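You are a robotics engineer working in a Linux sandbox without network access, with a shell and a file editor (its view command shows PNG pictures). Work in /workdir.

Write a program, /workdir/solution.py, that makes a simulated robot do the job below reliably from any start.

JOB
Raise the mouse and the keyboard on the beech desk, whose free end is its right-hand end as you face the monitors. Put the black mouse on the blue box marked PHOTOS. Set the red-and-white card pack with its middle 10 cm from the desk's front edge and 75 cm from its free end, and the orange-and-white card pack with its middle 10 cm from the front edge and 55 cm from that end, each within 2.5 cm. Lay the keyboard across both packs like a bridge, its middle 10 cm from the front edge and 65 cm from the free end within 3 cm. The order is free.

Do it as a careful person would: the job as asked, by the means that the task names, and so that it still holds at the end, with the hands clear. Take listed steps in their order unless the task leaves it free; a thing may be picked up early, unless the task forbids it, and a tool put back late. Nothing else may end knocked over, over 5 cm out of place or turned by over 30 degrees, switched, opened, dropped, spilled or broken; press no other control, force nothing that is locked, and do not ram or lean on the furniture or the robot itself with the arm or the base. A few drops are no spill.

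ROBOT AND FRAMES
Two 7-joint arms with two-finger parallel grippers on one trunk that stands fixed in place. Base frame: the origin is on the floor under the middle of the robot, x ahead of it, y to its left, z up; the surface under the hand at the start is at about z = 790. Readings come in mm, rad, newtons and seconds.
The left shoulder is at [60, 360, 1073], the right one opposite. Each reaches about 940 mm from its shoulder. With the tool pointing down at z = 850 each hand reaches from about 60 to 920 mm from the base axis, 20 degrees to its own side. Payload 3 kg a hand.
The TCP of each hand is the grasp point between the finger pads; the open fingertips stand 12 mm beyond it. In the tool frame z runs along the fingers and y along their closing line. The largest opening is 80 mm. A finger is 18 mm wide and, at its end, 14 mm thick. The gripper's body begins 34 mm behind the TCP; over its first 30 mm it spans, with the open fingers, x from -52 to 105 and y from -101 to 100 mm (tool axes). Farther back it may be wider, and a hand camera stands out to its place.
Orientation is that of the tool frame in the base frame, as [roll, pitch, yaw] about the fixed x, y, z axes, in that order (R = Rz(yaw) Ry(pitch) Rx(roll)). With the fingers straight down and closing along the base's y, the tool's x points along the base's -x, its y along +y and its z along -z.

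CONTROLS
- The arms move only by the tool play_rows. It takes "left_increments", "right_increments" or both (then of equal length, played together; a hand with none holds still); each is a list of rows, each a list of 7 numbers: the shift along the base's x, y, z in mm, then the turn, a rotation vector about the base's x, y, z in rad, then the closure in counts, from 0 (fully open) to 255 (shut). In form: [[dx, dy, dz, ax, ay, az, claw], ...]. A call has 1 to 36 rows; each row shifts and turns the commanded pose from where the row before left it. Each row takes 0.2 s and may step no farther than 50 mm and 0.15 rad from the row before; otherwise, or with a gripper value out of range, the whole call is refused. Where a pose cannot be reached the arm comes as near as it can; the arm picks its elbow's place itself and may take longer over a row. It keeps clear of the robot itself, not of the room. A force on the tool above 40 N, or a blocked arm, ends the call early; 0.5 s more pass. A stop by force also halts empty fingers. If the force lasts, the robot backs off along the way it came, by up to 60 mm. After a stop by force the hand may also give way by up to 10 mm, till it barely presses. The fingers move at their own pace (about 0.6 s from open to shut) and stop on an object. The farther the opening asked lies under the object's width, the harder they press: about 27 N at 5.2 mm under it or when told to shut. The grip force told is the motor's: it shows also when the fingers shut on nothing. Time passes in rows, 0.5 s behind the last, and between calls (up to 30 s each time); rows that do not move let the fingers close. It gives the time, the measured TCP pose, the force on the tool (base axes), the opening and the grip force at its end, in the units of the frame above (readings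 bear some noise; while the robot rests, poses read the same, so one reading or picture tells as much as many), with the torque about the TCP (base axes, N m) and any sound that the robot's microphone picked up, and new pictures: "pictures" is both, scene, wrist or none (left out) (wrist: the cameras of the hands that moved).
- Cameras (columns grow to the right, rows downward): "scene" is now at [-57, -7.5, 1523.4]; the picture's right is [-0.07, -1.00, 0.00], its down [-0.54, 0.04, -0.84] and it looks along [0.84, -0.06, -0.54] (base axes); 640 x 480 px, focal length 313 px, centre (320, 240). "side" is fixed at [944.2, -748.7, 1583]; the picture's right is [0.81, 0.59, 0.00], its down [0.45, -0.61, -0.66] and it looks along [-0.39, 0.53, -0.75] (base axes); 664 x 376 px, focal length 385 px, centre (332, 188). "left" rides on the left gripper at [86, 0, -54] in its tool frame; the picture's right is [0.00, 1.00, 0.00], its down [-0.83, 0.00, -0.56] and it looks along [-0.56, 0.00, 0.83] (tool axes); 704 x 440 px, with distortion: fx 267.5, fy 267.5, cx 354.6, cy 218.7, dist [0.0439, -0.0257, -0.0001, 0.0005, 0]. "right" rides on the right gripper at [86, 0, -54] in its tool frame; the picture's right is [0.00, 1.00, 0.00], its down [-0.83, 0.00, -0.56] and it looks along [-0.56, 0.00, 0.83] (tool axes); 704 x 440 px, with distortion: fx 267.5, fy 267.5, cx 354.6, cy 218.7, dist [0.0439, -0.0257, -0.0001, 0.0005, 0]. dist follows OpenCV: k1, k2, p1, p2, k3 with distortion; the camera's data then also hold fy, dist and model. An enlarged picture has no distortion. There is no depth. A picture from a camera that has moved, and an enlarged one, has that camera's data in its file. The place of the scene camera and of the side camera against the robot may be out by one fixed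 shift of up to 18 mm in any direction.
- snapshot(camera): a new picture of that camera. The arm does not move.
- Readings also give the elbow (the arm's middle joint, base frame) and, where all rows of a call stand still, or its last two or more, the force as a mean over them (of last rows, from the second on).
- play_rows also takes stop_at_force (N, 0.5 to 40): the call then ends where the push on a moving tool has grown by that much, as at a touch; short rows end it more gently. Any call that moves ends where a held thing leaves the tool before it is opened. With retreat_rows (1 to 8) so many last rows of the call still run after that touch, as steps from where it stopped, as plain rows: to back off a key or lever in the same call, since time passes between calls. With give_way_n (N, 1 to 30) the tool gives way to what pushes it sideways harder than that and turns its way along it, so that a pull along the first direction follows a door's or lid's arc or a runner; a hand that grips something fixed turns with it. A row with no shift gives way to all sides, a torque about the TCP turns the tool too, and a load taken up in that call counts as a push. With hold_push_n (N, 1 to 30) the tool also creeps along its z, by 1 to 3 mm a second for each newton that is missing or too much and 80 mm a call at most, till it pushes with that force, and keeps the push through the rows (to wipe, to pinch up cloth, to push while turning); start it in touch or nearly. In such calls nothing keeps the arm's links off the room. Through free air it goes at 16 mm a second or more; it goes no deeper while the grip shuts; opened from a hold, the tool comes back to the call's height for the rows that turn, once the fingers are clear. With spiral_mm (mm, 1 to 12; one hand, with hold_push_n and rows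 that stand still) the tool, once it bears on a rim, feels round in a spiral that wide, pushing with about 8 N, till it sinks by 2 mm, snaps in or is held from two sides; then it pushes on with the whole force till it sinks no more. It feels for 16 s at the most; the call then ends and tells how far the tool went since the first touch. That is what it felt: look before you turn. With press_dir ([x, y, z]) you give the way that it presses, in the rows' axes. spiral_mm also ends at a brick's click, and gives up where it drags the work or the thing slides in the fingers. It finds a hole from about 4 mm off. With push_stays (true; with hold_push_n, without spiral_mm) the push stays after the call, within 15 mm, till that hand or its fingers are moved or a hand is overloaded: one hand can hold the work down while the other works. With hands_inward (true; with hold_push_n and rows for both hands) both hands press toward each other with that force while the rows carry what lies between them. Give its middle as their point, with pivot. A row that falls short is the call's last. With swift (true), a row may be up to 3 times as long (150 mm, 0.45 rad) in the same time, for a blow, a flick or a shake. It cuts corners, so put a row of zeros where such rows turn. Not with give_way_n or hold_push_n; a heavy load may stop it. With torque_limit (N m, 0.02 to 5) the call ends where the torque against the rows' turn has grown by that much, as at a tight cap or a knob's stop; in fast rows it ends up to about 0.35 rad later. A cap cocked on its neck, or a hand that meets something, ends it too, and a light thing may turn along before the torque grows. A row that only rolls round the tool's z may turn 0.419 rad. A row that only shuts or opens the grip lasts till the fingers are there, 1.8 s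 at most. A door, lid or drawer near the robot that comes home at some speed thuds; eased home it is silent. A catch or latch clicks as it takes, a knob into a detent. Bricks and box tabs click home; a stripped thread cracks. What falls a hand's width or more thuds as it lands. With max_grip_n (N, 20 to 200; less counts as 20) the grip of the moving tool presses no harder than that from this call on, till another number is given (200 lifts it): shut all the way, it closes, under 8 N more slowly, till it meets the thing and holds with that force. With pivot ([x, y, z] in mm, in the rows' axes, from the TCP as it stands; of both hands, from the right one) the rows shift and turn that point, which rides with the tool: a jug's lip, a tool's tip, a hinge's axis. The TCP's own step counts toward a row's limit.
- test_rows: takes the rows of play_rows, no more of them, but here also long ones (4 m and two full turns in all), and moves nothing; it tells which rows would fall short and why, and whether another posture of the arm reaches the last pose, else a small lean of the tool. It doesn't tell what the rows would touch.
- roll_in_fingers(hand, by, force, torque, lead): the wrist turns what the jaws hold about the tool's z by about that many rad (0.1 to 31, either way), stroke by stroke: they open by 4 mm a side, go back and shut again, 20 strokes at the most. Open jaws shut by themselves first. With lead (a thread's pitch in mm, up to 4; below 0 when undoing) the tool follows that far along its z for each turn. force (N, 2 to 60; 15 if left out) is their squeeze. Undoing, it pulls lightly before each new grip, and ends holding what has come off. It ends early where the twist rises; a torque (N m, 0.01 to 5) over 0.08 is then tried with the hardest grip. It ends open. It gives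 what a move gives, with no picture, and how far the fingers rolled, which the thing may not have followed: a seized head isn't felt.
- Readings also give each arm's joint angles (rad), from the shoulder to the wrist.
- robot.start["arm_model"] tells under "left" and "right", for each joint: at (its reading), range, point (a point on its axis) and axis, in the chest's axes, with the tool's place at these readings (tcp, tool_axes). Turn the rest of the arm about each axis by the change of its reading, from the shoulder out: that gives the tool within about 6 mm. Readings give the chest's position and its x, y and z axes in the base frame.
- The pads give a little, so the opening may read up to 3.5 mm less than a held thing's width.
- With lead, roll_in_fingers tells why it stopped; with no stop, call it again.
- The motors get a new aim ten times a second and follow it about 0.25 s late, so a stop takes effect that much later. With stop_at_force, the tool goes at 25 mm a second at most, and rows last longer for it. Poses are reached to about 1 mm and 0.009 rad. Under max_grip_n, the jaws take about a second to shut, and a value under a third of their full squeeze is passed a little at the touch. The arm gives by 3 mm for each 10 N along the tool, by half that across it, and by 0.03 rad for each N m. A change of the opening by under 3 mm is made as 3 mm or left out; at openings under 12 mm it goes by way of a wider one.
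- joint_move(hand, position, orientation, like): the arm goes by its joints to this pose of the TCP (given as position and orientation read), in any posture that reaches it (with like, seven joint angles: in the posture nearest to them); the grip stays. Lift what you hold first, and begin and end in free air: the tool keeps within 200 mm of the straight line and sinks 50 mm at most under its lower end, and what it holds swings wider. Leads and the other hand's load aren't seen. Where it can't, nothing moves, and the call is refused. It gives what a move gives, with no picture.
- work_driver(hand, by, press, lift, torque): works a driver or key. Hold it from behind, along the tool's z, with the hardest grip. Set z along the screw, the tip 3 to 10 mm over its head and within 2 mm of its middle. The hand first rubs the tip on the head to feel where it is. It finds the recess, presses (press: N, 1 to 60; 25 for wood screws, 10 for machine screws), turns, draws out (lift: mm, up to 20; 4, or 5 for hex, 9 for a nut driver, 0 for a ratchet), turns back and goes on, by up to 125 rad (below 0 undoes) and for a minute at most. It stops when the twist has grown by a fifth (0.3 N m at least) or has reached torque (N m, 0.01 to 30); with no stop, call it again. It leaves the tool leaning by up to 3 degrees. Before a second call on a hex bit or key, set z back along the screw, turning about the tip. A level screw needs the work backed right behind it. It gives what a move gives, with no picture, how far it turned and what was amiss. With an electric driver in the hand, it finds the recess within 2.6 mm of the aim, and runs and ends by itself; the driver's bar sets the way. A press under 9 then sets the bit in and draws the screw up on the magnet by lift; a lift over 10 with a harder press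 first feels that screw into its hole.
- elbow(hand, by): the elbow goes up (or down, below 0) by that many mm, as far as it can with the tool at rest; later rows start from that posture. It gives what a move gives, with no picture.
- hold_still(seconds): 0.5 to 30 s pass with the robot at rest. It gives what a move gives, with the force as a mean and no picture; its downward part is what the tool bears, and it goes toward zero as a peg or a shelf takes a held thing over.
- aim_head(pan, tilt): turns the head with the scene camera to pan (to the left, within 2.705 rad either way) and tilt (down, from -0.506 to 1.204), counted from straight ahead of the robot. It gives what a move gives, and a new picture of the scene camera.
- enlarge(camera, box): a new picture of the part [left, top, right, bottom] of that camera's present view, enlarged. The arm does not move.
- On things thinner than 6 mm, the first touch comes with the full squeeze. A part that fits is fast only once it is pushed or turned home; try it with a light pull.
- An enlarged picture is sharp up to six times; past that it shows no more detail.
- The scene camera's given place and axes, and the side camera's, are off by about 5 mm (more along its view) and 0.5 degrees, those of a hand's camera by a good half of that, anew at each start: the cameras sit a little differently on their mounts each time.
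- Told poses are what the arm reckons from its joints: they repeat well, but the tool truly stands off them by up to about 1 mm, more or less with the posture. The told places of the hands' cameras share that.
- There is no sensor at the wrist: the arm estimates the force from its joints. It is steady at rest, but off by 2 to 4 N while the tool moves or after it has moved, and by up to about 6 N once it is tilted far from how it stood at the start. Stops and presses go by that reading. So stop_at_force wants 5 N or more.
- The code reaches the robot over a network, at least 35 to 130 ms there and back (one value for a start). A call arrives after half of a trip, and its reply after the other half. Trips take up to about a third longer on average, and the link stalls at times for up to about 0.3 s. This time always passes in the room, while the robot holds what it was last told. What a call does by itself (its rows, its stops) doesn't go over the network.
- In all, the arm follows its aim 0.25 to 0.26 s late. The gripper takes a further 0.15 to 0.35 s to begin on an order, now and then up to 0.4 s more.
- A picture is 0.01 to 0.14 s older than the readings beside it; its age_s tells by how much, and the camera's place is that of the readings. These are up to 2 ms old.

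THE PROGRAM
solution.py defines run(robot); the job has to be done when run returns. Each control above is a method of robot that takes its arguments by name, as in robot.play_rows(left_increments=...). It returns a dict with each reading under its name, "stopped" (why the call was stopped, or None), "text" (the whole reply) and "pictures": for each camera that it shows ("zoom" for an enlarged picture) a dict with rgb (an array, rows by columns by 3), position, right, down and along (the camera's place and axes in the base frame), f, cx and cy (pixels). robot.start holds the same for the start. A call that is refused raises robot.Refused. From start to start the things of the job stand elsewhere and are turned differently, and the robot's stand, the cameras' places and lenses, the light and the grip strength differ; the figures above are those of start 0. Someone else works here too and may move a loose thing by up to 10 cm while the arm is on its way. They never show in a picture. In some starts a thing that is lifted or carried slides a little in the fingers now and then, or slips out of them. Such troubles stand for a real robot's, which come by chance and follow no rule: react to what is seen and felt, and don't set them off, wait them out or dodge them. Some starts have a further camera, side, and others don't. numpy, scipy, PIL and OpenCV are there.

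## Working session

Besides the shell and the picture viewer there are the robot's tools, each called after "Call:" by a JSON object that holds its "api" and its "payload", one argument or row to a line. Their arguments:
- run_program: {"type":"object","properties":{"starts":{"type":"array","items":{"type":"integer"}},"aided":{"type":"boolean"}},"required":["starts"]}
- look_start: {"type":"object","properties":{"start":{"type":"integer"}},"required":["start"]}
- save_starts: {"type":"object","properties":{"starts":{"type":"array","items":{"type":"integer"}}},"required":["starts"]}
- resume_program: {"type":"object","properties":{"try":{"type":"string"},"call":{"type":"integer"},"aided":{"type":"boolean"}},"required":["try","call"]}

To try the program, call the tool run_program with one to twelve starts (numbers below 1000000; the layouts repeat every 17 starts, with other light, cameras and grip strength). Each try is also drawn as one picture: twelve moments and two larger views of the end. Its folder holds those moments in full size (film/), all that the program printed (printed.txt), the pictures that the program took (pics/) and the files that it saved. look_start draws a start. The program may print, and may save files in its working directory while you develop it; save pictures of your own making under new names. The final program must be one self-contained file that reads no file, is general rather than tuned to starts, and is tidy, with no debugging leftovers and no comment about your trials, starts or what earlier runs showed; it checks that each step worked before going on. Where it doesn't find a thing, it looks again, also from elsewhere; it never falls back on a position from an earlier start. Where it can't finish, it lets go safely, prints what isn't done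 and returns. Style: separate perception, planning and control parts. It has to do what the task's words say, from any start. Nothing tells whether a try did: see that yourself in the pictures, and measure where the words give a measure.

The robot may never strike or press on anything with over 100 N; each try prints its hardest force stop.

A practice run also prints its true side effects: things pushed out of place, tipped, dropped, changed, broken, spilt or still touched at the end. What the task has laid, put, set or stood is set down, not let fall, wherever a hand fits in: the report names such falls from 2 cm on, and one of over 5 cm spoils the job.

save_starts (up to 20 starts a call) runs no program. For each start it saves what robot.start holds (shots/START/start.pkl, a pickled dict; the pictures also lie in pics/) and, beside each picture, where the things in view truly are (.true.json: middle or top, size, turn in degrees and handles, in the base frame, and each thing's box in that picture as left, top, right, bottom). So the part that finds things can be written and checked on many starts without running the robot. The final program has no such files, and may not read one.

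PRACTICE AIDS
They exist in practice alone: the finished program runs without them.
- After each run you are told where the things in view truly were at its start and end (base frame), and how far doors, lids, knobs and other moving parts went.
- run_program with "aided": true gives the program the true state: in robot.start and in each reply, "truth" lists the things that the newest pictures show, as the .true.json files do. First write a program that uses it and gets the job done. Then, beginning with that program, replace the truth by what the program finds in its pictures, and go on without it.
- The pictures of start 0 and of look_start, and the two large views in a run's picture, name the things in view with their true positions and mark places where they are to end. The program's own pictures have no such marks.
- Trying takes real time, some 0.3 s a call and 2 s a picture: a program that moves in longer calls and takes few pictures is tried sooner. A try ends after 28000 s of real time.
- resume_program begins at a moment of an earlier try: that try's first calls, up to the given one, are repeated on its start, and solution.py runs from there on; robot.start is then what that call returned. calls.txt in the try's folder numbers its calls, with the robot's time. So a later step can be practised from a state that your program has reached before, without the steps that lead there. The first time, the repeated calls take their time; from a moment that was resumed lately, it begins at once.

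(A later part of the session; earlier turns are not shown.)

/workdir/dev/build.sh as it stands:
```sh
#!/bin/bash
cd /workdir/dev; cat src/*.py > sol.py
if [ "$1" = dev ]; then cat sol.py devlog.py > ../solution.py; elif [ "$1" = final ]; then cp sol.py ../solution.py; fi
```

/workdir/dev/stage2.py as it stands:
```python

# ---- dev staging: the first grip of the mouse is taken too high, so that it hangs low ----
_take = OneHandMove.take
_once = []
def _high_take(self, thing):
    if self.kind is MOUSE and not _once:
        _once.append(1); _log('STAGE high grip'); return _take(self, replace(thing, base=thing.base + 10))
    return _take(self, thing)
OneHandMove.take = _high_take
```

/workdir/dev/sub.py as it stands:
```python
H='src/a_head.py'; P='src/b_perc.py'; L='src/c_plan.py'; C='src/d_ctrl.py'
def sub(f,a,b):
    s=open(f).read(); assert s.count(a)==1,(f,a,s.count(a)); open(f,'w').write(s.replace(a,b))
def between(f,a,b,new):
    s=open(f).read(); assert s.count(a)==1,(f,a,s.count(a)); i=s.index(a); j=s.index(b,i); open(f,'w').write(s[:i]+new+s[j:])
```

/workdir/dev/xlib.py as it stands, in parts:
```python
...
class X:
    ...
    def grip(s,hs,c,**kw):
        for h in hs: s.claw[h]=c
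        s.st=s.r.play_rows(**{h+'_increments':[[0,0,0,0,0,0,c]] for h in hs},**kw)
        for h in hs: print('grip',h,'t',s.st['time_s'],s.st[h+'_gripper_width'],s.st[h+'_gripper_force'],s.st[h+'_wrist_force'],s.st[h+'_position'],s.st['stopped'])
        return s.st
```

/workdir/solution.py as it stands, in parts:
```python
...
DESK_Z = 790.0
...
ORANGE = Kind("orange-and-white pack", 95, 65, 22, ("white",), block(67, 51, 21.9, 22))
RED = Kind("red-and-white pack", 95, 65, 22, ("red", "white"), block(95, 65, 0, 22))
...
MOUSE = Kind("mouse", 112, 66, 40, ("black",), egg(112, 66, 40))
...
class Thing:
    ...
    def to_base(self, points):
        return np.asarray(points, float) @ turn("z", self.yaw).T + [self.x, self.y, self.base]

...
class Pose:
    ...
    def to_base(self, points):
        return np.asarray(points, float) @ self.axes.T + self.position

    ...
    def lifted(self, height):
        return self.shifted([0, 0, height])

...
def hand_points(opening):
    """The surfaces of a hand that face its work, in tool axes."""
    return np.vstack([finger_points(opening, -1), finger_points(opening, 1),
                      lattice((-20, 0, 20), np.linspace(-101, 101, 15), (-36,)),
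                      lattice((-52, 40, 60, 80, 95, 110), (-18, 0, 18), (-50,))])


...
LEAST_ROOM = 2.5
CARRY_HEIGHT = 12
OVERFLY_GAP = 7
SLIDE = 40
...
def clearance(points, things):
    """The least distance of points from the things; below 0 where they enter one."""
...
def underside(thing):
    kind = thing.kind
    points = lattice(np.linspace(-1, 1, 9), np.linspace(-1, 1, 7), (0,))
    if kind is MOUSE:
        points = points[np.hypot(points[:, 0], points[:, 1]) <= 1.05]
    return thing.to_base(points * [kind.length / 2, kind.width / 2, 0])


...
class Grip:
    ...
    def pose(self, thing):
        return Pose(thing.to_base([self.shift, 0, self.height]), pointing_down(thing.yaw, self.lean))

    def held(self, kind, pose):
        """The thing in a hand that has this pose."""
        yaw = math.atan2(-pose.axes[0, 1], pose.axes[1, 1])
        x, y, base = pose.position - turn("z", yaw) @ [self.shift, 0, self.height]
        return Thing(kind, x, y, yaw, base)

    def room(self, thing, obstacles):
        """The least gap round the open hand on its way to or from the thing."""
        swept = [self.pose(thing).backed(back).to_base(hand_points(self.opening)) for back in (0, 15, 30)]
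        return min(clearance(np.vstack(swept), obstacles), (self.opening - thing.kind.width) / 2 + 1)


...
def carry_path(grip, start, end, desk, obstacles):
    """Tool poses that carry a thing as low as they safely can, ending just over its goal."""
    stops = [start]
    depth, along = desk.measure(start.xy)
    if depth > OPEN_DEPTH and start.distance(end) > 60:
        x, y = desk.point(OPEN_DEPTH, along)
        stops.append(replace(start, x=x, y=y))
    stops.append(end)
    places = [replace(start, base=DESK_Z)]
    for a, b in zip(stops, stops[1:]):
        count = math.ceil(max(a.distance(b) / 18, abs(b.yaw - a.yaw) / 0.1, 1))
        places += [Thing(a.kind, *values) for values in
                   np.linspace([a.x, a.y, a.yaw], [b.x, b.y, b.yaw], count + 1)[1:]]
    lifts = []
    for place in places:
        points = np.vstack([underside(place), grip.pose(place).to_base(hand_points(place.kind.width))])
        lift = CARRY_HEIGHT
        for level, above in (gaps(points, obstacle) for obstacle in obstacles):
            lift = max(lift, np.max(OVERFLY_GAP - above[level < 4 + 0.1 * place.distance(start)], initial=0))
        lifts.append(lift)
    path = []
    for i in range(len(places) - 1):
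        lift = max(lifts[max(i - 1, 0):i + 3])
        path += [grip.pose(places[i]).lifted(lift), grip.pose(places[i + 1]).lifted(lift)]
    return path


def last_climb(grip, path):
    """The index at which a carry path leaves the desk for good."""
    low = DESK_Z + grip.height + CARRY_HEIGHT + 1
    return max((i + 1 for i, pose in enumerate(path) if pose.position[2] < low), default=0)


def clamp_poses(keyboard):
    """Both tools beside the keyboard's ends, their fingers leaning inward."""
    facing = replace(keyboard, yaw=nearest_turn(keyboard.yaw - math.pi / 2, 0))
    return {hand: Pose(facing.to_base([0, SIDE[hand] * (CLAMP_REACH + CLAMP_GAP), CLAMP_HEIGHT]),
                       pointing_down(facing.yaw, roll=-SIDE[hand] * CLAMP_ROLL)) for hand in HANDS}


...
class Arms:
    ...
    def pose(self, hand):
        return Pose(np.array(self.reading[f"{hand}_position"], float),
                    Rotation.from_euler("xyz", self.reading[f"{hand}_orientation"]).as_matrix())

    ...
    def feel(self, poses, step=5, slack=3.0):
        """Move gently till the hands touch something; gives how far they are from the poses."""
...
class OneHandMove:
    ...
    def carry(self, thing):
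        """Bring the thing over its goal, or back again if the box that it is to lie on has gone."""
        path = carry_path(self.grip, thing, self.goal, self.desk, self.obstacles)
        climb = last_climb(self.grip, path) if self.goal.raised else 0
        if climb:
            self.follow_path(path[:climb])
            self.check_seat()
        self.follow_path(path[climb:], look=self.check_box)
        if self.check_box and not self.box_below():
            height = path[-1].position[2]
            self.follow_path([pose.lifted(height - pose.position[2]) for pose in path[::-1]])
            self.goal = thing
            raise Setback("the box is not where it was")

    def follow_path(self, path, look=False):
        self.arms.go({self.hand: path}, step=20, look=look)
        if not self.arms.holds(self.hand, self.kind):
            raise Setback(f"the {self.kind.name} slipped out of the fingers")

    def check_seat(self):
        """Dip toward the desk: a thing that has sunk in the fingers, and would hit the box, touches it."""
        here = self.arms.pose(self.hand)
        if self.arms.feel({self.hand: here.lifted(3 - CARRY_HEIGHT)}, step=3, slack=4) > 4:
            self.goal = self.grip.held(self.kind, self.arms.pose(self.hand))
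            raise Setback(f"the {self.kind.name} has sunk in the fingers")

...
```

View /workdir/dev/cmp_lead.png

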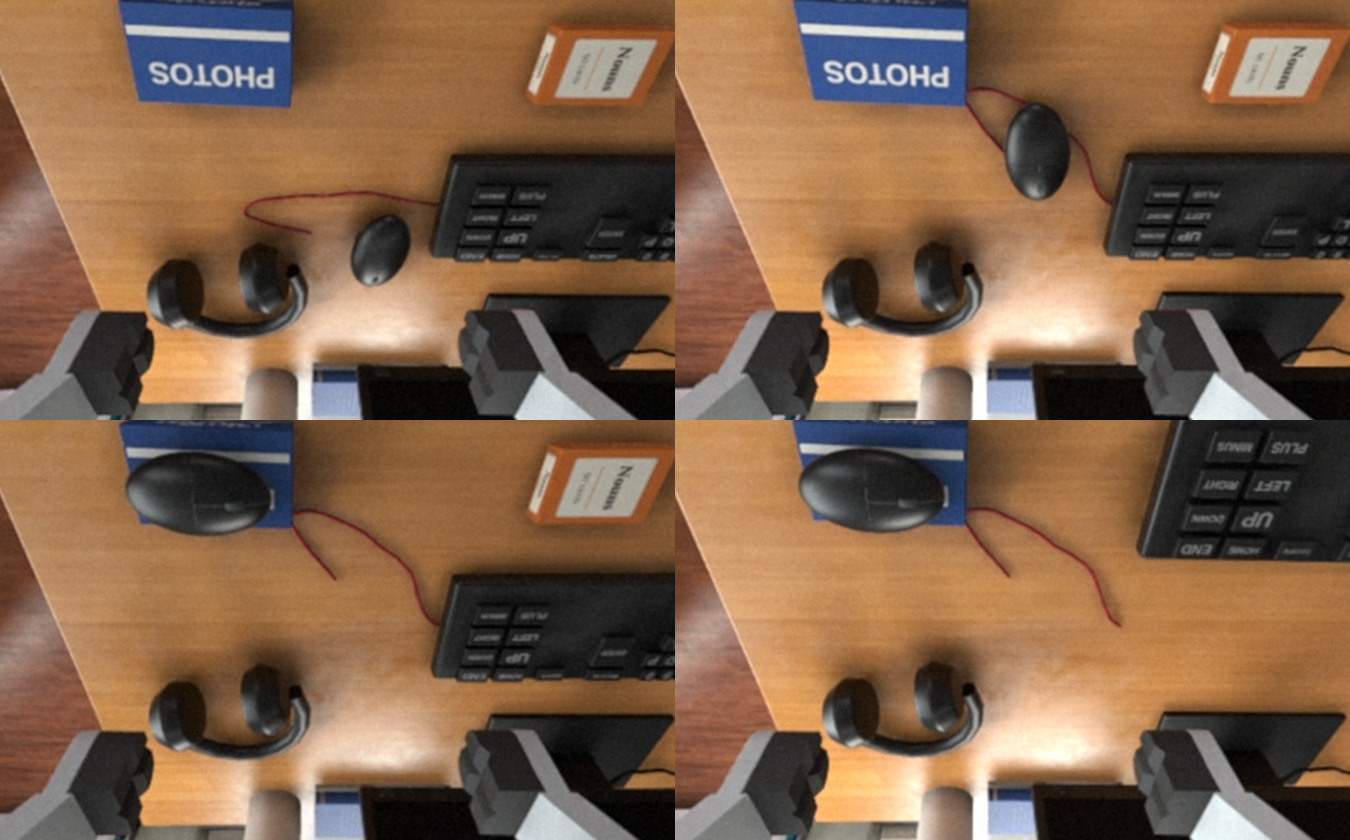

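```bash
cd /workdir/dev; python - <<'E'
from sub import *
sub(L,"CARRY_HEIGHT = 12\n","CARRY_HEIGHT = {RED: 12, ORANGE: 12, MOUSE: 30}     # the mouse passes over a loose lead\n")
sub(L,'''    def room(self, thing, obstacles):
        """The least gap round the open hand''','''    def bulk(self, thing):
        """The points of the thing and of the hand shut on it that could meet something below."""
        return np.vstack([underside(thing), self.pose(thing).to_base(hand_points(thing.kind.width))])

    def room(self, thing, obstacles):
        """The least gap round the open hand''')
sub(L,'''        points = np.vstack([underside(place), grip.pose(place).to_base(hand_points(place.kind.width))])
        lift = CARRY_HEIGHT
''','''        points, lift = grip.bulk(place), CARRY_HEIGHT[place.kind]
''')
between(L,"def last_climb(grip, path):","def clamp_poses(keyboard):",'''def last_free_spot(grip, kind, path, obstacles):
    """The index of a carry path's last pose with bare desk under the thing and the hand, else 0."""
    places = [replace(grip.held(kind, pose), base=DESK_Z) for pose in path]
    return max((i for i, place in enumerate(places) if clearance(grip.bulk(place), obstacles) > 15), default=0)


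''')
sub(C,'''        climb = last_climb(self.grip, path) if self.goal.raised else 0
        if climb:
            self.follow_path(path[:climb])
            self.check_seat()
        self.follow_path(path[climb:], look=self.check_box)
''','''        pause = last_free_spot(self.grip, self.kind, path, self.obstacles) if self.goal.raised else 0
        if pause:
            self.follow_path(path[:pause + 1])
            self.check_seat()
        self.follow_path(path[pause:], look=self.check_box)
''')
sub(C,'''        here = self.arms.pose(self.hand)
        if self.arms.feel({self.hand: here.lifted(3 - CARRY_HEIGHT)}, step=3, slack=4) > 4:
            self.goal = self.grip.held(self.kind, self.arms.pose(self.hand))
''','''        below = replace(self.grip.held(self.kind, self.arms.pose(self.hand)), base=DESK_Z)
        if self.arms.feel({self.hand: self.grip.pose(below).lifted(3)}, step=4, slack=4) > 4:
            self.goal = below
''')
E
./build.sh dev; awk 'length>120{print FILENAME": "FNR": "length}' src/*.py; cat stage2.py >> ../solution.py
```

```text
(no output)
```

Call:
{"api": "run_program", "payload": {
  "starts": [2,1],
  "aided": true
}}

```text
start 2: the program ran to its end; ended at 142 s after 58 calls; force stops 0; side effects: none; picture: runs/019_start2/film.png
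truly, at the start (base frame, mm): computer mouse middle [880.0, -285.0, 810.0], turned -100.0 degrees; photo box middle [647.0, -450.0, 810.0], turned -92.0 degrees; flash card pack middle [680.0, 304.0, 801.0], turned 0.0 degrees; beech desk top [910.0, 170.0, 790.0], turned -90.0 degrees; flash card pack middle [655.0, -241.0, 801.0], turned 0.0 degrees; keyboard middle [820.0, -10.0, 803.0], turned -90.0 degrees; audio lead middle [826.0, -351.0, 792.0]; keyboard space key middle [777.0, 80.0, 818.0], slid to -0.0 (shut 0.0, open 2.0); keyboard key y middle [803.0, 164.0, 817.0], slid to -0.0 (shut 0.0, open 2.0); keyboard minus key middle [786.0, -185.0, 820.0], slid to -0.0 (shut 0.0, open 2.0); keyboard key x middle [803.0, 145.0, 818.0], slid to -0.0 (shut 0.0, open 2.0); keyboard key c middle [803.0, 125.0, 818.0], slid to -0.0 (shut 0.0, open 2.0); keyboard key v middle [803.0, 106.0, 818.0], slid to -0.0 (shut 0.0, open 2.0); keyboard key b middle [803.0, 86.0, 818.0], slid to -0.0 (shut 0.0, open 2.0); keyboard key a middle [825.0, 171.0, 817.0], slid to -0.0 (shut 0.0, open 2.0); keyboard key n middle [803.0, 67.0, 818.0], slid to -0.0 (shut 0.0, open 2.0)
truly, at the end (base frame, mm): computer mouse middle [652.0, -458.0, 850.0], turned -4.0 degrees; photo box middle [647.0, -450.0, 810.0], turned -92.0 degrees; flash card pack middle [659.0, 86.0, 801.0], turned 1.0 degrees; beech desk top [910.0, 170.0, 790.0], turned -90.0 degrees; flash card pack middle [660.0, -119.0, 801.0], turned 1.0 degrees; keyboard middle [658.0, -13.0, 823.0], turned -91.0 degrees; keyboard key y middle [642.0, 161.0, 839.0], slid to -0.0 (shut 0.0, open 2.0); keyboard key a middle [665.0, 168.0, 839.0], slid to -0.0 (shut 0.0, open 2.0); keyboard key q middle [688.0, 175.0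, 839.0], slid to -0.0 (shut 0.0, open 2.0); keyboard key x middle [642.0, 142.0, 839.0], slid to -0.0 (shut 0.0, open 2.0); keyboard key s middle [665.0, 148.0, 839.0], slid to -0.0 (shut 0.0, open 2.0); keyboard key w middle [687.0, 155.0, 839.0], slid to -0.0 (shut 0.0, open 2.0); keyboard key one middle [710.0, 181.0, 839.0], slid to -0.0 (shut 0.0, open 2.0); keyboard key d middle [665.0, 129.0, 839.0], slid to -0.0 (shut 0.0, open 2.0); keyboard key c middle [642.0, 122.0, 839.0], slid to -0.0 (shut 0.0, open 2.0); keyboard key two middle [710.0, 162.0, 839.0], slid to -0.0 (shut 0.0, open 2.0)
truly, parts that move: keyboard space key slides from 0 (shut) to 2 (open) mm: -0 at the start, -0 to -0 on the way, -0 at the end; keyboard key y slides from 0 (shut) to 2 (open) mm: -0 at the start, -0 to -0 on the way, -0 at the end; keyboard minus key slides from 0 (shut) to 2 (open) mm: -0 at the start, -0 to -0 on the way, -0 at the end; keyboard key x slides from 0 (shut) to 2 (open) mm: -0 at the start, -0 to -0 on the way, -0 at the end; keyboard key c slides from 0 (shut) to 2 (open) mm: -0 at the start, -0 to -0 on the way, -0 at the end; keyboard key v slides from 0 (shut) to 2 (open) mm: -0 at the start, -0 to -0 on the way, -0 at the end; keyboard key b slides from 0 (shut) to 2 (open) mm: -0 at the start, -0 to -0 on the way, -0 at the end; keyboard key a slides from 0 (shut) to 2 (open) mm: -0 at the start, -0 to -0 on the way, -0 at the end
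Looking again: the mouse has sunk in the fingers.
Done: the mouse and the keyboard are raised.

start 1: the program ran to its end; ended at 143 s after 56 calls; force stops 0; side effects: none; picture: runs/019_start1/film.png
truly, at the start (base frame, mm): computer mouse middle [830.0, -285.0, 810.0], turned -100.0 degrees; photo box middle [613.0, -362.0, 810.0], turned -178.0 degrees; flash card pack middle [620.0, 290.0, 801.0], turned 0.0 degrees; beech desk top [860.0, 170.0, 790.0], turned -90.0 degrees; flash card pack middle [600.0, -260.0, 801.0], turned 0.0 degrees; keyboard middle [770.0, -10.0, 803.0], turned -90.0 degrees; keyboard space key middle [727.0, 80.0, 818.0], slid to -0.0 (shut 0.0, open 2.0); keyboard key x middle [753.0, 145.0, 818.0], slid to -0.0 (shut 0.0, open 2.0); keyboard key c middle [753.0, 125.0, 818.0], slid to -0.0 (shut 0.0, open 2.0); keyboard key y middle [753.0, 164.0, 817.0], slid to -0.0 (shut 0.0, open 2.0); keyboard key v middle [753.0, 106.0, 818.0], slid to -0.0 (shut 0.0, open 2.0); keyboard key b middle [753.0, 86.0, 818.0], slid to -0.0 (shut 0.0, open 2.0); keyboard key n middle [753.0, 67.0, 818.0], slid to -0.0 (shut 0.0, open 2.0); keyboard key m middle [753.0, 47.0, 818.0], slid to -0.0 (shut 0.0, open 2.0); keyboard key s middle [775.0, 152.0, 817.0], slid to -0.0 (shut 0.0, open 2.0); keyboard key d middle [775.0, 132.0, 818.0], slid to -0.0 (shut 0.0, open 2.0)
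truly, at the end (base frame, mm): computer mouse middle [609.0, -361.0, 850.0], turned -88.0 degrees; photo box middle [613.0, -362.0, 810.0], turned -178.0 degrees; flash card pack middle [613.0, 96.0, 801.0], turned 0.0 degrees; beech desk top [860.0, 170.0, 790.0], turned -90.0 degrees; flash card pack middle [612.0, -112.0, 801.0], turned 0.0 degrees; keyboard middle [609.0, -8.0, 823.0], turned -90.0 degrees; keyboard key y middle [593.0, 166.0, 839.0], slid to -0.0 (shut 0.0, open 2.0); keyboard key a middle [616.0, 173.0, 839.0], slid to -0.0 (shut 0.0, open 2.0); keyboard key q middle [638.0, 180.0, 839.0], slid to -0.0 (shut 0.0, open 2.0); keyboard key x middle [593.0, 146.0, 839.0], slid to -0.0 (shut 0.0, open 2.0); keyboard key s middle [616.0, 153.0, 839.0], slid to -0.0 (shut 0.0, open 2.0); keyboard key w middle [638.0, 160.0, 839.0], slid to -0.0 (shut 0.0, open 2.0); keyboard key one middle [661.0, 186.0, 839.0], slid to -0.0 (shut 0.0, open 2.0); keyboard key d middle [616.0, 134.0, 839.0], slid to -0.0 (shut 0.0, open 2.0); keyboard key c middle [593.0, 127.0, 839.0], slid to -0.0 (shut 0.0, open 2.0); keyboard key two middle [661.0, 167.0, 839.0], slid to -0.0 (shut 0.0, open 2.0)
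truly, parts that move: keyboard space key slides from 0 (shut) to 2 (open) mm: -0 at the start, -0 to -0 on the way, -0 at the end; keyboard key x slides from 0 (shut) to 2 (open) mm: -0 at the start, -0 to -0 on the way, -0 at the end; keyboard key c slides from 0 (shut) to 2 (open) mm: -0 at the start, -0 to -0 on the way, -0 at the end; keyboard key y slides from 0 (shut) to 2 (open) mm: -0 at the start, -0 to -0 on the way, -0 at the end; keyboard key v slides from 0 (shut) to 2 (open) mm: -0 at the start, -0 to -0 on the way, -0 at the end; keyboard key b slides from 0 (shut) to 2 (open) mm: -0 at the start, -0 to -0 on the way, -0 at the end; keyboard key n slides from 0 (shut) to 2 (open) mm: -0 at the start, -0 to -0 on the way, -0 at the end; keyboard key m slides from 0 (shut) to 2 (open) mm: -0 at the start, -0 to -0 on the way, -0 at the end
Done: the mouse and the keyboard are raised.
```

```bash
cd /workdir; dev/build.sh final; cp solution.py dev/final_v1.py; tail -5 solution.py; grep -n "open(\|pickle\|truth\|save(" solution.py
```

```text
    except (Setback, robot.Refused) as trouble:
        print(f"Giving up: {trouble}.")
        job.arms.withdraw()
    unfinished = job.unfinished()
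    print(f"Not done: {', '.join(unfinished)}." if unfinished else "Done: the mouse and the keyboard are raised.")
```

Call:
{"api": "run_program", "payload": {
  "starts": [204,205,206,207,208,209,210,211,212,213,214,215]
}}

```text
start 204: the program ran to its end; ended at 139 s after 60 calls; force stops 0; side effects: none; picture: runs/020_start204/film.png
truly, at the start (base frame, mm): computer mouse middle [858.0, -234.0, 810.0], turned 87.0 degrees; photo box middle [653.0, -513.0, 810.0], turned 115.0 degrees; flash card pack middle [651.0, 331.0, 801.0], turned 0.0 degrees; beech desk top [910.0, 220.0, 790.0], turned -90.0 degrees; flash card pack middle [650.0, -210.0, 801.0], turned 0.0 degrees; keyboard middle [820.0, 40.0, 803.0], turned -90.0 degrees; keyboard space key middle [777.0, 130.0, 818.0], slid to -0.0 (shut 0.0, open 2.0); keyboard key x middle [803.0, 195.0, 818.0], slid to -0.0 (shut 0.0, open 2.0); keyboard key y middle [803.0, 214.0, 817.0], slid to -0.0 (shut 0.0, open 2.0); keyboard key c middle [803.0, 175.0, 818.0], slid to -0.0 (shut 0.0, open 2.0); keyboard key v middle [803.0, 156.0, 818.0], slid to -0.0 (shut 0.0, open 2.0); keyboard key b middle [803.0, 136.0, 818.0], slid to -0.0 (shut 0.0, open 2.0); keyboard key n middle [803.0, 117.0, 818.0], slid to -0.0 (shut 0.0, open 2.0); keyboard key s middle [825.0, 202.0, 817.0], slid to -0.0 (shut 0.0, open 2.0); keyboard key d middle [825.0, 182.0, 818.0], slid to -0.0 (shut 0.0, open 2.0); keyboard key a middle [825.0, 221.0, 817.0], slid to -0.0 (shut 0.0, open 2.0)
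truly, at the end (base frame, mm): computer mouse middle [651.0, -514.0, 850.0], turned -155.0 degrees; photo box middle [653.0, -513.0, 810.0], turned 115.0 degrees; flash card pack middle [658.0, 136.0, 801.0], turned 0.0 degrees; beech desk top [910.0, 220.0, 790.0], turned -90.0 degrees; flash card pack middle [658.0, -61.0, 801.0], turned 0.0 degrees; keyboard middle [658.0, 37.0, 823.0], turned -90.0 degrees; keyboard key y middle [641.0, 211.0, 839.0], slid to -0.0 (shut 0.0, open 2.0); keyboard key a middle [663.0, 218.0, 839.0], slid to -0.0 (shut 0.0, open 2.0); keyboard key q middle [686.0, 225.0, 839.0], slid to -0.0 (shut 0.0, open 2.0); keyboard key x middle [641.0, 191.0, 839.0], slid to -0.0 (shut 0.0, open 2.0); keyboard key s middle [663.0, 198.0, 839.0], slid to -0.0 (shut 0.0, open 2.0); keyboard key w middle [686.0, 205.0, 839.0], slid to -0.0 (shut 0.0, open 2.0); keyboard key one middle [708.0, 232.0, 839.0], slid to -0.0 (shut 0.0, open 2.0); keyboard key d middle [663.0, 179.0, 839.0], slid to -0.0 (shut 0.0, open 2.0); keyboard key c middle [641.0, 172.0, 839.0], slid to -0.0 (shut 0.0, open 2.0); keyboard key two middle [708.0, 212.0, 839.0], slid to -0.0 (shut 0.0, open 2.0)
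truly, parts that move: keyboard space key slides from 0 (shut) to 2 (open) mm: -0 at the start, -0 to -0 on the way, -0 at the end; keyboard key x slides from 0 (shut) to 2 (open) mm: -0 at the start, -0 to -0 on the way, -0 at the end; keyboard key y slides from 0 (shut) to 2 (open) mm: -0 at the start, -0 to -0 on the way, -0 at the end; keyboard key c slides from 0 (shut) to 2 (open) mm: -0 at the start, -0 to -0 on the way, -0 at the end; keyboard key v slides from 0 (shut) to 2 (open) mm: -0 at the start, -0 to -0 on the way, -0 at the end; keyboard key b slides from 0 (shut) to 2 (open) mm: -0 at the start, -0 to -0 on the way, -0 at the end; keyboard key n slides from 0 (shut) to 2 (open) mm: -0 at the start, -0 to -0 on the way, -0 at the end; keyboard key s slides from 0 (shut) to 2 (open) mm: -0 at the start, -0 to -0 on the way, -0 at the end
Looking again: a move was stopped: stopped in row 10 (left hand): the held thing left the tool; the commanded pose is now the measured one.
Done: the mouse and the keyboard are raised.

start 205: the program ran to its end; ended at 134 s after 55 calls; force stops 0; side effects: none; picture: runs/020_start205/film.png
truly, at the start (base frame, mm): computer mouse middle [830.0, -285.0, 810.0], turned -100.0 degrees; photo box middle [613.0, -362.0, 810.0], turned -178.0 degrees; flash card pack middle [620.0, 290.0, 801.0], turned 0.0 degrees; beech desk top [860.0, 170.0, 790.0], turned -90.0 degrees; flash card pack middle [600.0, -260.0, 801.0], turned 0.0 degrees; keyboard middle [770.0, -10.0, 803.0], turned -90.0 degrees; keyboard key y middle [753.0, 164.0, 817.0], slid to -0.0 (shut 0.0, open 2.0); keyboard key x middle [753.0, 145.0, 818.0], slid to -0.0 (shut 0.0, open 2.0); keyboard space key middle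 [727.0, 80.0, 818.0], slid to -0.0 (shut 0.0, open 2.0); keyboard key c middle [753.0, 125.0, 818.0], slid to -0.0 (shut 0.0, open 2.0); keyboard key v middle [753.0, 106.0, 818.0], slid to -0.0 (shut 0.0, open 2.0); keyboard key a middle [775.0, 171.0, 817.0], slid to -0.0 (shut 0.0, open 2.0); keyboard key b middle [753.0, 86.0, 818.0], slid to -0.0 (shut 0.0, open 2.0); keyboard key s middle [775.0, 152.0, 817.0], slid to -0.0 (shut 0.0, open 2.0); keyboard key d middle [775.0, 132.0, 818.0], slid to -0.0 (shut 0.0, open 2.0); keyboard key n middle [753.0, 67.0, 818.0], slid to -0.0 (shut 0.0, open 2.0)
truly, at the end (base frame, mm): computer mouse middle [610.0, -364.0, 850.0], turned -89.0 degrees; photo box middle [613.0, -362.0, 810.0], turned -178.0 degrees; flash card pack middle [610.0, 91.0, 801.0], turned 1.0 degrees; beech desk top [860.0, 170.0, 790.0], turned -90.0 degrees; flash card pack middle [611.0, -109.0, 801.0], turned 1.0 degrees; keyboard middle [608.0, -9.0, 823.0], turned -90.0 degrees; keyboard key y middle [591.0, 165.0, 839.0], slid to -0.0 (shut 0.0, open 2.0); keyboard key a middle [614.0, 172.0, 839.0], slid to -0.0 (shut 0.0, open 2.0); keyboard key q middle [636.0, 179.0, 839.0], slid to -0.0 (shut 0.0, open 2.0); keyboard key x middle [591.0, 146.0, 839.0], slid to -0.0 (shut 0.0, open 2.0); keyboard key s middle [614.0, 153.0, 839.0], slid to -0.0 (shut 0.0, open 2.0); keyboard key w middle [636.0, 159.0, 839.0], slid to -0.0 (shut 0.0, open 2.0); keyboard key one middle [659.0, 186.0, 839.0], slid to -0.0 (shut 0.0, open 2.0); keyboard key d middle [614.0, 133.0, 839.0], slid to -0.0 (shut 0.0, open 2.0); keyboard key c middle [591.0, 126.0, 839.0], slid to -0.0 (shut 0.0, open 2.0); keyboard key two middle [659.0, 166.0, 839.0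], slid to -0.0 (shut 0.0, open 2.0)
truly, parts that move: keyboard key y slides from 0 (shut) to 2 (open) mm: -0 at the start, -0 to -0 on the way, -0 at the end; keyboard key x slides from 0 (shut) to 2 (open) mm: -0 at the start, -0 to -0 on the way, -0 at the end; keyboard space key slides from 0 (shut) to 2 (open) mm: -0 at the start, -0 to -0 on the way, -0 at the end; keyboard key c slides from 0 (shut) to 2 (open) mm: -0 at the start, -0 to -0 on the way, -0 at the end; keyboard key v slides from 0 (shut) to 2 (open) mm: -0 at the start, -0 to -0 on the way, -0 at the end; keyboard key a slides from 0 (shut) to 2 (open) mm: -0 at the start, -0 to -0 on the way, -0 at the end; keyboard key b slides from 0 (shut) to 2 (open) mm: -0 at the start, -0 to -0 on the way, -0 at the end; keyboard key s slides from 0 (shut) to 2 (open) mm: -0 at the start, -0 to -0 on the way, -0 at the end
Done: the mouse and the keyboard are raised.

start 206: the program ran to its end; ended at 116 s after 47 calls; force stops 0; side effects: none; picture: runs/020_start206/film.png
truly, at the start (base frame, mm): computer mouse middle [880.0, -285.0, 810.0], turned -100.0 degrees; photo box middle [647.0, -450.0, 810.0], turned -92.0 degrees; flash card pack middle [680.0, 304.0, 801.0], turned 0.0 degrees; beech desk top [910.0, 170.0, 790.0], turned -90.0 degrees; flash card pack middle [655.0, -241.0, 801.0], turned 0.0 degrees; keyboard middle [820.0, -10.0, 803.0], turned -90.0 degrees; audio lead middle [826.0, -351.0, 792.0]; keyboard minus key middle [786.0, -185.0, 820.0], slid to -0.0 (shut 0.0, open 2.0); keyboard right key middle [814.0, -185.0, 820.0], slid to -0.0 (shut 0.0, open 2.0); keyboard plus key middle [786.0, -145.0, 820.0], slid to -0.0 (shut 0.0, open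 2.0); keyboard down key middle [842.0, -185.0, 820.0], slid to -0.0 (shut 0.0, open 2.0); keyboard left key middle [814.0, -145.0, 820.0], slid to -0.0 (shut 0.0, open 2.0); keyboard end key middle [870.0, -185.0, 820.0], slid to -0.0 (shut 0.0, open 2.0); keyboard up key middle [842.0, -145.0, 820.0], slid to -0.0 (shut 0.0, open 2.0); keyboard space key middle [777.0, 80.0, 818.0], slid to -0.0 (shut 0.0, open 2.0); keyboard home key middle [870.0, -145.0, 820.0], slid to -0.0 (shut 0.0, open 2.0)
truly, at the end (base frame, mm): computer mouse middle [648.0, -453.0, 850.0], turned 3.0 degrees; photo box middle [647.0, -450.0, 810.0], turned -92.0 degrees; flash card pack middle [660.0, 89.0, 801.0], turned -1.0 degrees; beech desk top [910.0, 170.0, 790.0], turned -90.0 degrees; flash card pack middle [661.0, -119.0, 801.0], turned 0.0 degrees; keyboard middle [657.0, -15.0, 823.0], turned -90.0 degrees; keyboard key y middle [640.0, 159.0, 839.0], slid to -0.0 (shut 0.0, open 2.0); keyboard key a middle [663.0, 166.0, 839.0], slid to -0.0 (shut 0.0, open 2.0); keyboard key q middle [686.0, 173.0, 839.0], slid to -0.0 (shut 0.0, open 2.0); keyboard key s middle [663.0, 147.0, 839.0], slid to -0.0 (shut 0.0, open 2.0); keyboard key x middle [640.0, 140.0, 839.0], slid to -0.0 (shut 0.0, open 2.0); keyboard key w middle [685.0, 154.0, 839.0], slid to -0.0 (shut 0.0, open 2.0); keyboard key one middle [708.0, 180.0, 839.0], slid to -0.0 (shut 0.0, open 2.0); keyboard key d middle [663.0, 127.0, 839.0], slid to -0.0 (shut 0.0, open 2.0); keyboard key two middle [708.0, 160.0, 839.0], slid to -0.0 (shut 0.0, open 2.0); keyboard key c middle [640.0, 120.0, 839.0], slid to -0.0 (shut 0.0, open 2.0)
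truly, parts that move: keyboard minus key slides from 0 (shut) to 2 (open) mm: -0 at the start, -0 to -0 on the way, -0 at the end; keyboard right key slides from 0 (shut) to 2 (open) mm: -0 at the start, -0 to -0 on the way, -0 at the end; keyboard plus key slides from 0 (shut) to 2 (open) mm: -0 at the start, -0 to -0 on the way, -0 at the end; keyboard down key slides from 0 (shut) to 2 (open) mm: -0 at the start, -0 to -0 on the way, -0 at the end; keyboard left key slides from 0 (shut) to 2 (open) mm: -0 at the start, -0 to -0 on the way, -0 at the end; keyboard end key slides from 0 (shut) to 2 (open) mm: -0 at the start, -0 to -0 on the way, -0 at the end; keyboard up key slides from 0 (shut) to 2 (open) mm: -0 at the start, -0 to -0 on the way, -0 at the end; keyboard space key slides from 0 (shut) to 2 (open) mm: -0 at the start, -0 to -0 on the way, -0 at the end
Done: the mouse and the keyboard are raised.

start 207: the program ran to its end; ended at 108 s after 45 calls; force stops 0; side effects: none; picture: runs/020_start207/film.png
truly, at the start (base frame, mm): computer mouse middle [830.0, -185.0, 810.0], turned -100.0 degrees; photo box middle [654.0, -344.0, 810.0], turned -49.0 degrees; flash card pack middle [620.0, 390.0, 801.0], turned 0.0 degrees; beech desk top [860.0, 270.0, 790.0], turned -90.0 degrees; flash card pack middle [635.0, -158.0, 801.0], turned 0.0 degrees; keyboard middle [770.0, 90.0, 803.0], turned -90.0 degrees; keyboard space key middle [727.0, 180.0, 818.0], slid to -0.0 (shut 0.0, open 2.0); keyboard key y middle [753.0, 264.0, 817.0], slid to -0.0 (shut 0.0, open 2.0); keyboard key x middle [753.0, 245.0, 818.0], slid to -0.0 (shut 0.0, open 2.0); audio lead middle [776.0, -251.0, 792.0]; keyboard key c middle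 [753.0, 225.0, 818.0], slid to -0.0 (shut 0.0, open 2.0); keyboard key v middle [753.0, 206.0, 818.0], slid to -0.0 (shut 0.0, open 2.0); keyboard minus key middle [736.0, -85.0, 820.0], slid to -0.0 (shut 0.0, open 2.0); keyboard key b middle [753.0, 186.0, 818.0], slid to -0.0 (shut 0.0, open 2.0); keyboard key s middle [775.0, 252.0, 817.0], slid to -0.0 (shut 0.0, open 2.0); keyboard key a middle [775.0, 271.0, 817.0], slid to -0.0 (shut 0.0, open 2.0)
truly, at the end (base frame, mm): computer mouse middle [652.0, -343.0, 850.0], turned -140.0 degrees; photo box middle [654.0, -344.0, 810.0], turned -49.0 degrees; flash card pack middle [608.0, 189.0, 801.0], turned 0.0 degrees; beech desk top [860.0, 270.0, 790.0], turned -90.0 degrees; flash card pack middle [609.0, -13.0, 801.0], turned 0.0 degrees; keyboard middle [608.0, 88.0, 823.0], turned -90.0 degrees; keyboard key y middle [592.0, 262.0, 839.0], slid to -0.0 (shut 0.0, open 2.0); keyboard key a middle [614.0, 269.0, 839.0], slid to -0.0 (shut 0.0, open 2.0); keyboard key q middle [637.0, 276.0, 839.0], slid to -0.0 (shut 0.0, open 2.0); keyboard key x middle [592.0, 243.0, 839.0], slid to -0.0 (shut 0.0, open 2.0); keyboard key s middle [614.0, 249.0, 839.0], slid to -0.0 (shut 0.0, open 2.0); keyboard key w middle [637.0, 256.0, 839.0], slid to -0.0 (shut 0.0, open 2.0); keyboard key one middle [659.0, 283.0, 839.0], slid to -0.0 (shut 0.0, open 2.0); keyboard key d middle [614.0, 230.0, 839.0], slid to -0.0 (shut 0.0, open 2.0); keyboard key c middle [592.0, 223.0, 839.0], slid to -0.0 (shut 0.0, open 2.0); keyboard key two middle [659.0, 263.0, 839.0], slid to -0.0 (shut 0.0, open 2.0)
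truly, parts that move: keyboard space key slides from 0 (shut) to 2 (open) mm: -0 at the start, -0 to -0 on the way, -0 at the end; keyboard key y slides from 0 (shut) to 2 (open) mm: -0 at the start, -0 to -0 on the way, -0 at the end; keyboard key x slides from 0 (shut) to 2 (open) mm: -0 at the start, -0 to -0 on the way, -0 at the end; keyboard key c slides from 0 (shut) to 2 (open) mm: -0 at the start, -0 to -0 on the way, -0 at the end; keyboard key v slides from 0 (shut) to 2 (open) mm: -0 at the start, -0 to -0 on the way, -0 at the end; keyboard minus key slides from 0 (shut) to 2 (open) mm: -0 at the start, -0 to -0 on the way, -0 at the end; keyboard key b slides from 0 (shut) to 2 (open) mm: -0 at the start, -0 to -0 on the way, -0 at the end; keyboard key s slides from 0 (shut) to 2 (open) mm: -0 at the start, -0 to -0 on the way, -0 at the end
Done: the mouse and the keyboard are raised.

start 208: the program ran to its end; ended at 115 s after 47 calls; force stops 0; side effects: none; picture: runs/020_start208/film.png
truly, at the start (base frame, mm): computer mouse middle [830.0, -285.0, 810.0], turned -100.0 degrees; photo box middle [653.0, -572.0, 810.0], turned -87.0 degrees; flash card pack middle [629.0, 309.0, 801.0], turned 0.0 degrees; beech desk top [860.0, 170.0, 790.0], turned -90.0 degrees; flash card pack middle [616.0, -274.0, 801.0], turned 0.0 degrees; keyboard middle [770.0, -10.0, 803.0], turned -90.0 degrees; keyboard key y middle [753.0, 164.0, 817.0], slid to -0.0 (shut 0.0, open 2.0); keyboard key x middle [753.0, 145.0, 818.0], slid to -0.0 (shut 0.0, open 2.0); keyboard key a middle [775.0, 171.0, 817.0], slid to -0.0 (shut 0.0, open 2.0); keyboard key c middle [753.0, 125.0, 818.0], slid to -0.0 (shut 0.0, open 2.0);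 keyboard key s middle [775.0, 152.0, 817.0], slid to -0.0 (shut 0.0, open 2.0); keyboard key v middle [753.0, 106.0, 818.0], slid to -0.0 (shut 0.0, open 2.0); keyboard space key middle [727.0, 80.0, 818.0], slid to -0.0 (shut 0.0, open 2.0); keyboard key d middle [775.0, 132.0, 818.0], slid to -0.0 (shut 0.0, open 2.0); keyboard key q middle [798.0, 178.0, 817.0], slid to -0.0 (shut 0.0, open 2.0); keyboard key w middle [798.0, 159.0, 817.0], slid to -0.0 (shut 0.0, open 2.0)
truly, at the end (base frame, mm): computer mouse middle [648.0, -571.0, 850.0], turned 3.0 degrees; photo box middle [653.0, -572.0, 810.0], turned -87.0 degrees; flash card pack middle [608.0, 88.0, 801.0], turned -1.0 degrees; beech desk top [860.0, 170.0, 790.0], turned -90.0 degrees; flash card pack middle [607.0, -110.0, 801.0], turned 0.0 degrees; keyboard middle [608.0, -13.0, 823.0], turned -90.0 degrees; keyboard key y middle [591.0, 161.0, 839.0], slid to -0.0 (shut 0.0, open 2.0); keyboard key a middle [613.0, 168.0, 839.0], slid to -0.0 (shut 0.0, open 2.0); keyboard key q middle [636.0, 175.0, 839.0], slid to -0.0 (shut 0.0, open 2.0); keyboard key x middle [591.0, 141.0, 839.0], slid to -0.0 (shut 0.0, open 2.0); keyboard key s middle [613.0, 148.0, 839.0], slid to -0.0 (shut 0.0, open 2.0); keyboard key w middle [636.0, 155.0, 839.0], slid to -0.0 (shut 0.0, open 2.0); keyboard key one middle [658.0, 182.0, 839.0], slid to -0.0 (shut 0.0, open 2.0); keyboard key d middle [613.0, 129.0, 839.0], slid to -0.0 (shut 0.0, open 2.0); keyboard key c middle [591.0, 122.0, 839.0], slid to -0.0 (shut 0.0, open 2.0); keyboard key two middle [658.0, 162.0, 839.0], slid to -0.0 (shut 0.0, open 2.0)
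truly, parts that move: keyboard key y slides from 0 (shut) to 2 (open) mm: -0 at the start, -0 to -0 on the way, -0 at the end; keyboard key x slides from 0 (shut) to 2 (open) mm: -0 at the start, -0 to -0 on the way, -0 at the end; keyboard key a slides from 0 (shut) to 2 (open) mm: -0 at the start, -0 to -0 on the way, -0 at the end; keyboard key c slides from 0 (shut) to 2 (open) mm: -0 at the start, -0 to -0 on the way, -0 at the end; keyboard key s slides from 0 (shut) to 2 (open) mm: -0 at the start, -0 to -0 on the way, -0 at the end; keyboard key v slides from 0 (shut) to 2 (open) mm: -0 at the start, -0 to -0 on the way, -0 at the end; keyboard space key slides from 0 (shut) to 2 (open) mm: -0 at the start, -0 to -0 on the way, -0 at the end; keyboard key d slides from 0 (shut) to 2 (open) mm: -0 at the start, -0 to -0 on the way, -0 at the end
Done: the mouse and the keyboard are raised.

start 209: the program ran to its end; ended at 134 s after 57 calls; force stops 0; side effects: none; picture: runs/020_start209/film.png
truly, at the start (base frame, mm): computer mouse middle [830.0, -185.0, 810.0], turned -100.0 degrees; photo box middle [562.0, -275.0, 810.0], turned -164.0 degrees; flash card pack middle [608.0, 388.0, 801.0], turned 0.0 degrees; beech desk top [860.0, 270.0, 790.0], turned -90.0 degrees; flash card pack middle [622.0, -140.0, 801.0], turned 0.0 degrees; keyboard middle [770.0, 90.0, 803.0], turned -90.0 degrees; keyboard minus key middle [736.0, -85.0, 820.0], slid to -0.0 (shut 0.0, open 2.0); keyboard right key middle [764.0, -85.0, 820.0], slid to -0.0 (shut 0.0, open 2.0); keyboard plus key middle [736.0, -45.0, 820.0], slid to -0.0 (shut 0.0, open 2.0); audio lead middle [776.0, -251.0, 792.0]; keyboard down key middle [792.0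, -85.0, 820.0], slid to -0.0 (shut 0.0, open 2.0); keyboard left key middle [764.0, -45.0, 820.0], slid to -0.0 (shut 0.0, open 2.0); keyboard end key middle [820.0, -85.0, 820.0], slid to -0.0 (shut 0.0, open 2.0); keyboard up key middle [792.0, -45.0, 820.0], slid to -0.0 (shut 0.0, open 2.0); keyboard space key middle [727.0, 180.0, 818.0], slid to -0.0 (shut 0.0, open 2.0); keyboard key x middle [753.0, 245.0, 818.0], slid to -0.0 (shut 0.0, open 2.0)
truly, at the end (base frame, mm): computer mouse middle [559.0, -276.0, 850.0], turned -74.0 degrees; photo box middle [562.0, -275.0, 810.0], turned -164.0 degrees; flash card pack middle [611.0, 189.0, 801.0], turned -1.0 degrees; beech desk top [860.0, 270.0, 790.0], turned -90.0 degrees; flash card pack middle [610.0, -10.0, 801.0], turned 0.0 degrees; keyboard middle [611.0, 86.0, 823.0], turned -90.0 degrees; keyboard key y middle [592.0, 260.0, 839.0], slid to -0.0 (shut 0.0, open 2.0); keyboard key a middle [615.0, 267.0, 839.0], slid to -0.0 (shut 0.0, open 2.0); keyboard key q middle [637.0, 275.0, 839.0], slid to -0.0 (shut 0.0, open 2.0); keyboard key s middle [615.0, 248.0, 839.0], slid to -0.0 (shut 0.0, open 2.0); keyboard key x middle [592.0, 241.0, 839.0], slid to -0.0 (shut 0.0, open 2.0); keyboard key w middle [637.0, 255.0, 839.0], slid to -0.0 (shut 0.0, open 2.0); keyboard key one middle [660.0, 282.0, 839.0], slid to -0.0 (shut 0.0, open 2.0); keyboard key d middle [615.0, 228.0, 839.0], slid to -0.0 (shut 0.0, open 2.0); keyboard key two middle [660.0, 262.0, 839.0], slid to -0.0 (shut 0.0, open 2.0); keyboard key c middle [593.0, 221.0, 839.0], slid to -0.0 (shut 0.0, open 2.0)
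truly, parts that move: keyboard minus key slides from 0 (shut) to 2 (open) mm: -0 at the start, -0 to -0 on the way, -0 at the end; keyboard right key slides from 0 (shut) to 2 (open) mm: -0 at the start, -0 to -0 on the way, -0 at the end; keyboard plus key slides from 0 (shut) to 2 (open) mm: -0 at the start, -0 to -0 on the way, -0 at the end; keyboard down key slides from 0 (shut) to 2 (open) mm: -0 at the start, -0 to -0 on the way, -0 at the end; keyboard left key slides from 0 (shut) to 2 (open) mm: -0 at the start, -0 to -0 on the way, -0 at the end; keyboard end key slides from 0 (shut) to 2 (open) mm: -0 at the start, -0 to -0 on the way, -0 at the end; keyboard up key slides from 0 (shut) to 2 (open) mm: -0 at the start, -0 to -0 on the way, -0 at the end; keyboard space key slides from 0 (shut) to 2 (open) mm: -0 at the start, -0 to -0 on the way, -0 at the end
Done: the mouse and the keyboard are raised.

start 210: the program ran to its end; ended at 117 s after 53 calls; force stops 0; side effects: none; picture: runs/020_start210/film.png
truly, at the start (base frame, mm): computer mouse middle [830.0, -185.0, 810.0], turned -100.0 degrees; photo box middle [632.0, -397.0, 810.0], turned -111.0 degrees; flash card pack middle [620.0, 390.0, 801.0], turned 0.0 degrees; beech desk top [860.0, 270.0, 790.0], turned -90.0 degrees; flash card pack middle [585.0, -152.0, 801.0], turned 0.0 degrees; keyboard middle [770.0, 90.0, 803.0], turned -90.0 degrees; audio lead middle [776.0, -251.0, 792.0]; keyboard minus key middle [736.0, -85.0, 820.0], slid to -0.0 (shut 0.0, open 2.0); keyboard right key middle [764.0, -85.0, 820.0], slid to -0.0 (shut 0.0, open 2.0); keyboard plus key middle [736.0, -45.0, 820.0], slid to -0.0 (shut 0.0, open 2.0); keyboard space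 key middle [727.0, 180.0, 818.0], slid to -0.0 (shut 0.0, open 2.0); keyboard down key middle [792.0, -85.0, 820.0], slid to -0.0 (shut 0.0, open 2.0); keyboard left key middle [764.0, -45.0, 820.0], slid to -0.0 (shut 0.0, open 2.0); keyboard key n middle [753.0, 167.0, 818.0], slid to -0.0 (shut 0.0, open 2.0); keyboard key b middle [753.0, 186.0, 818.0], slid to -0.0 (shut 0.0, open 2.0); keyboard key m middle [753.0, 147.0, 818.0], slid to -0.0 (shut 0.0, open 2.0)
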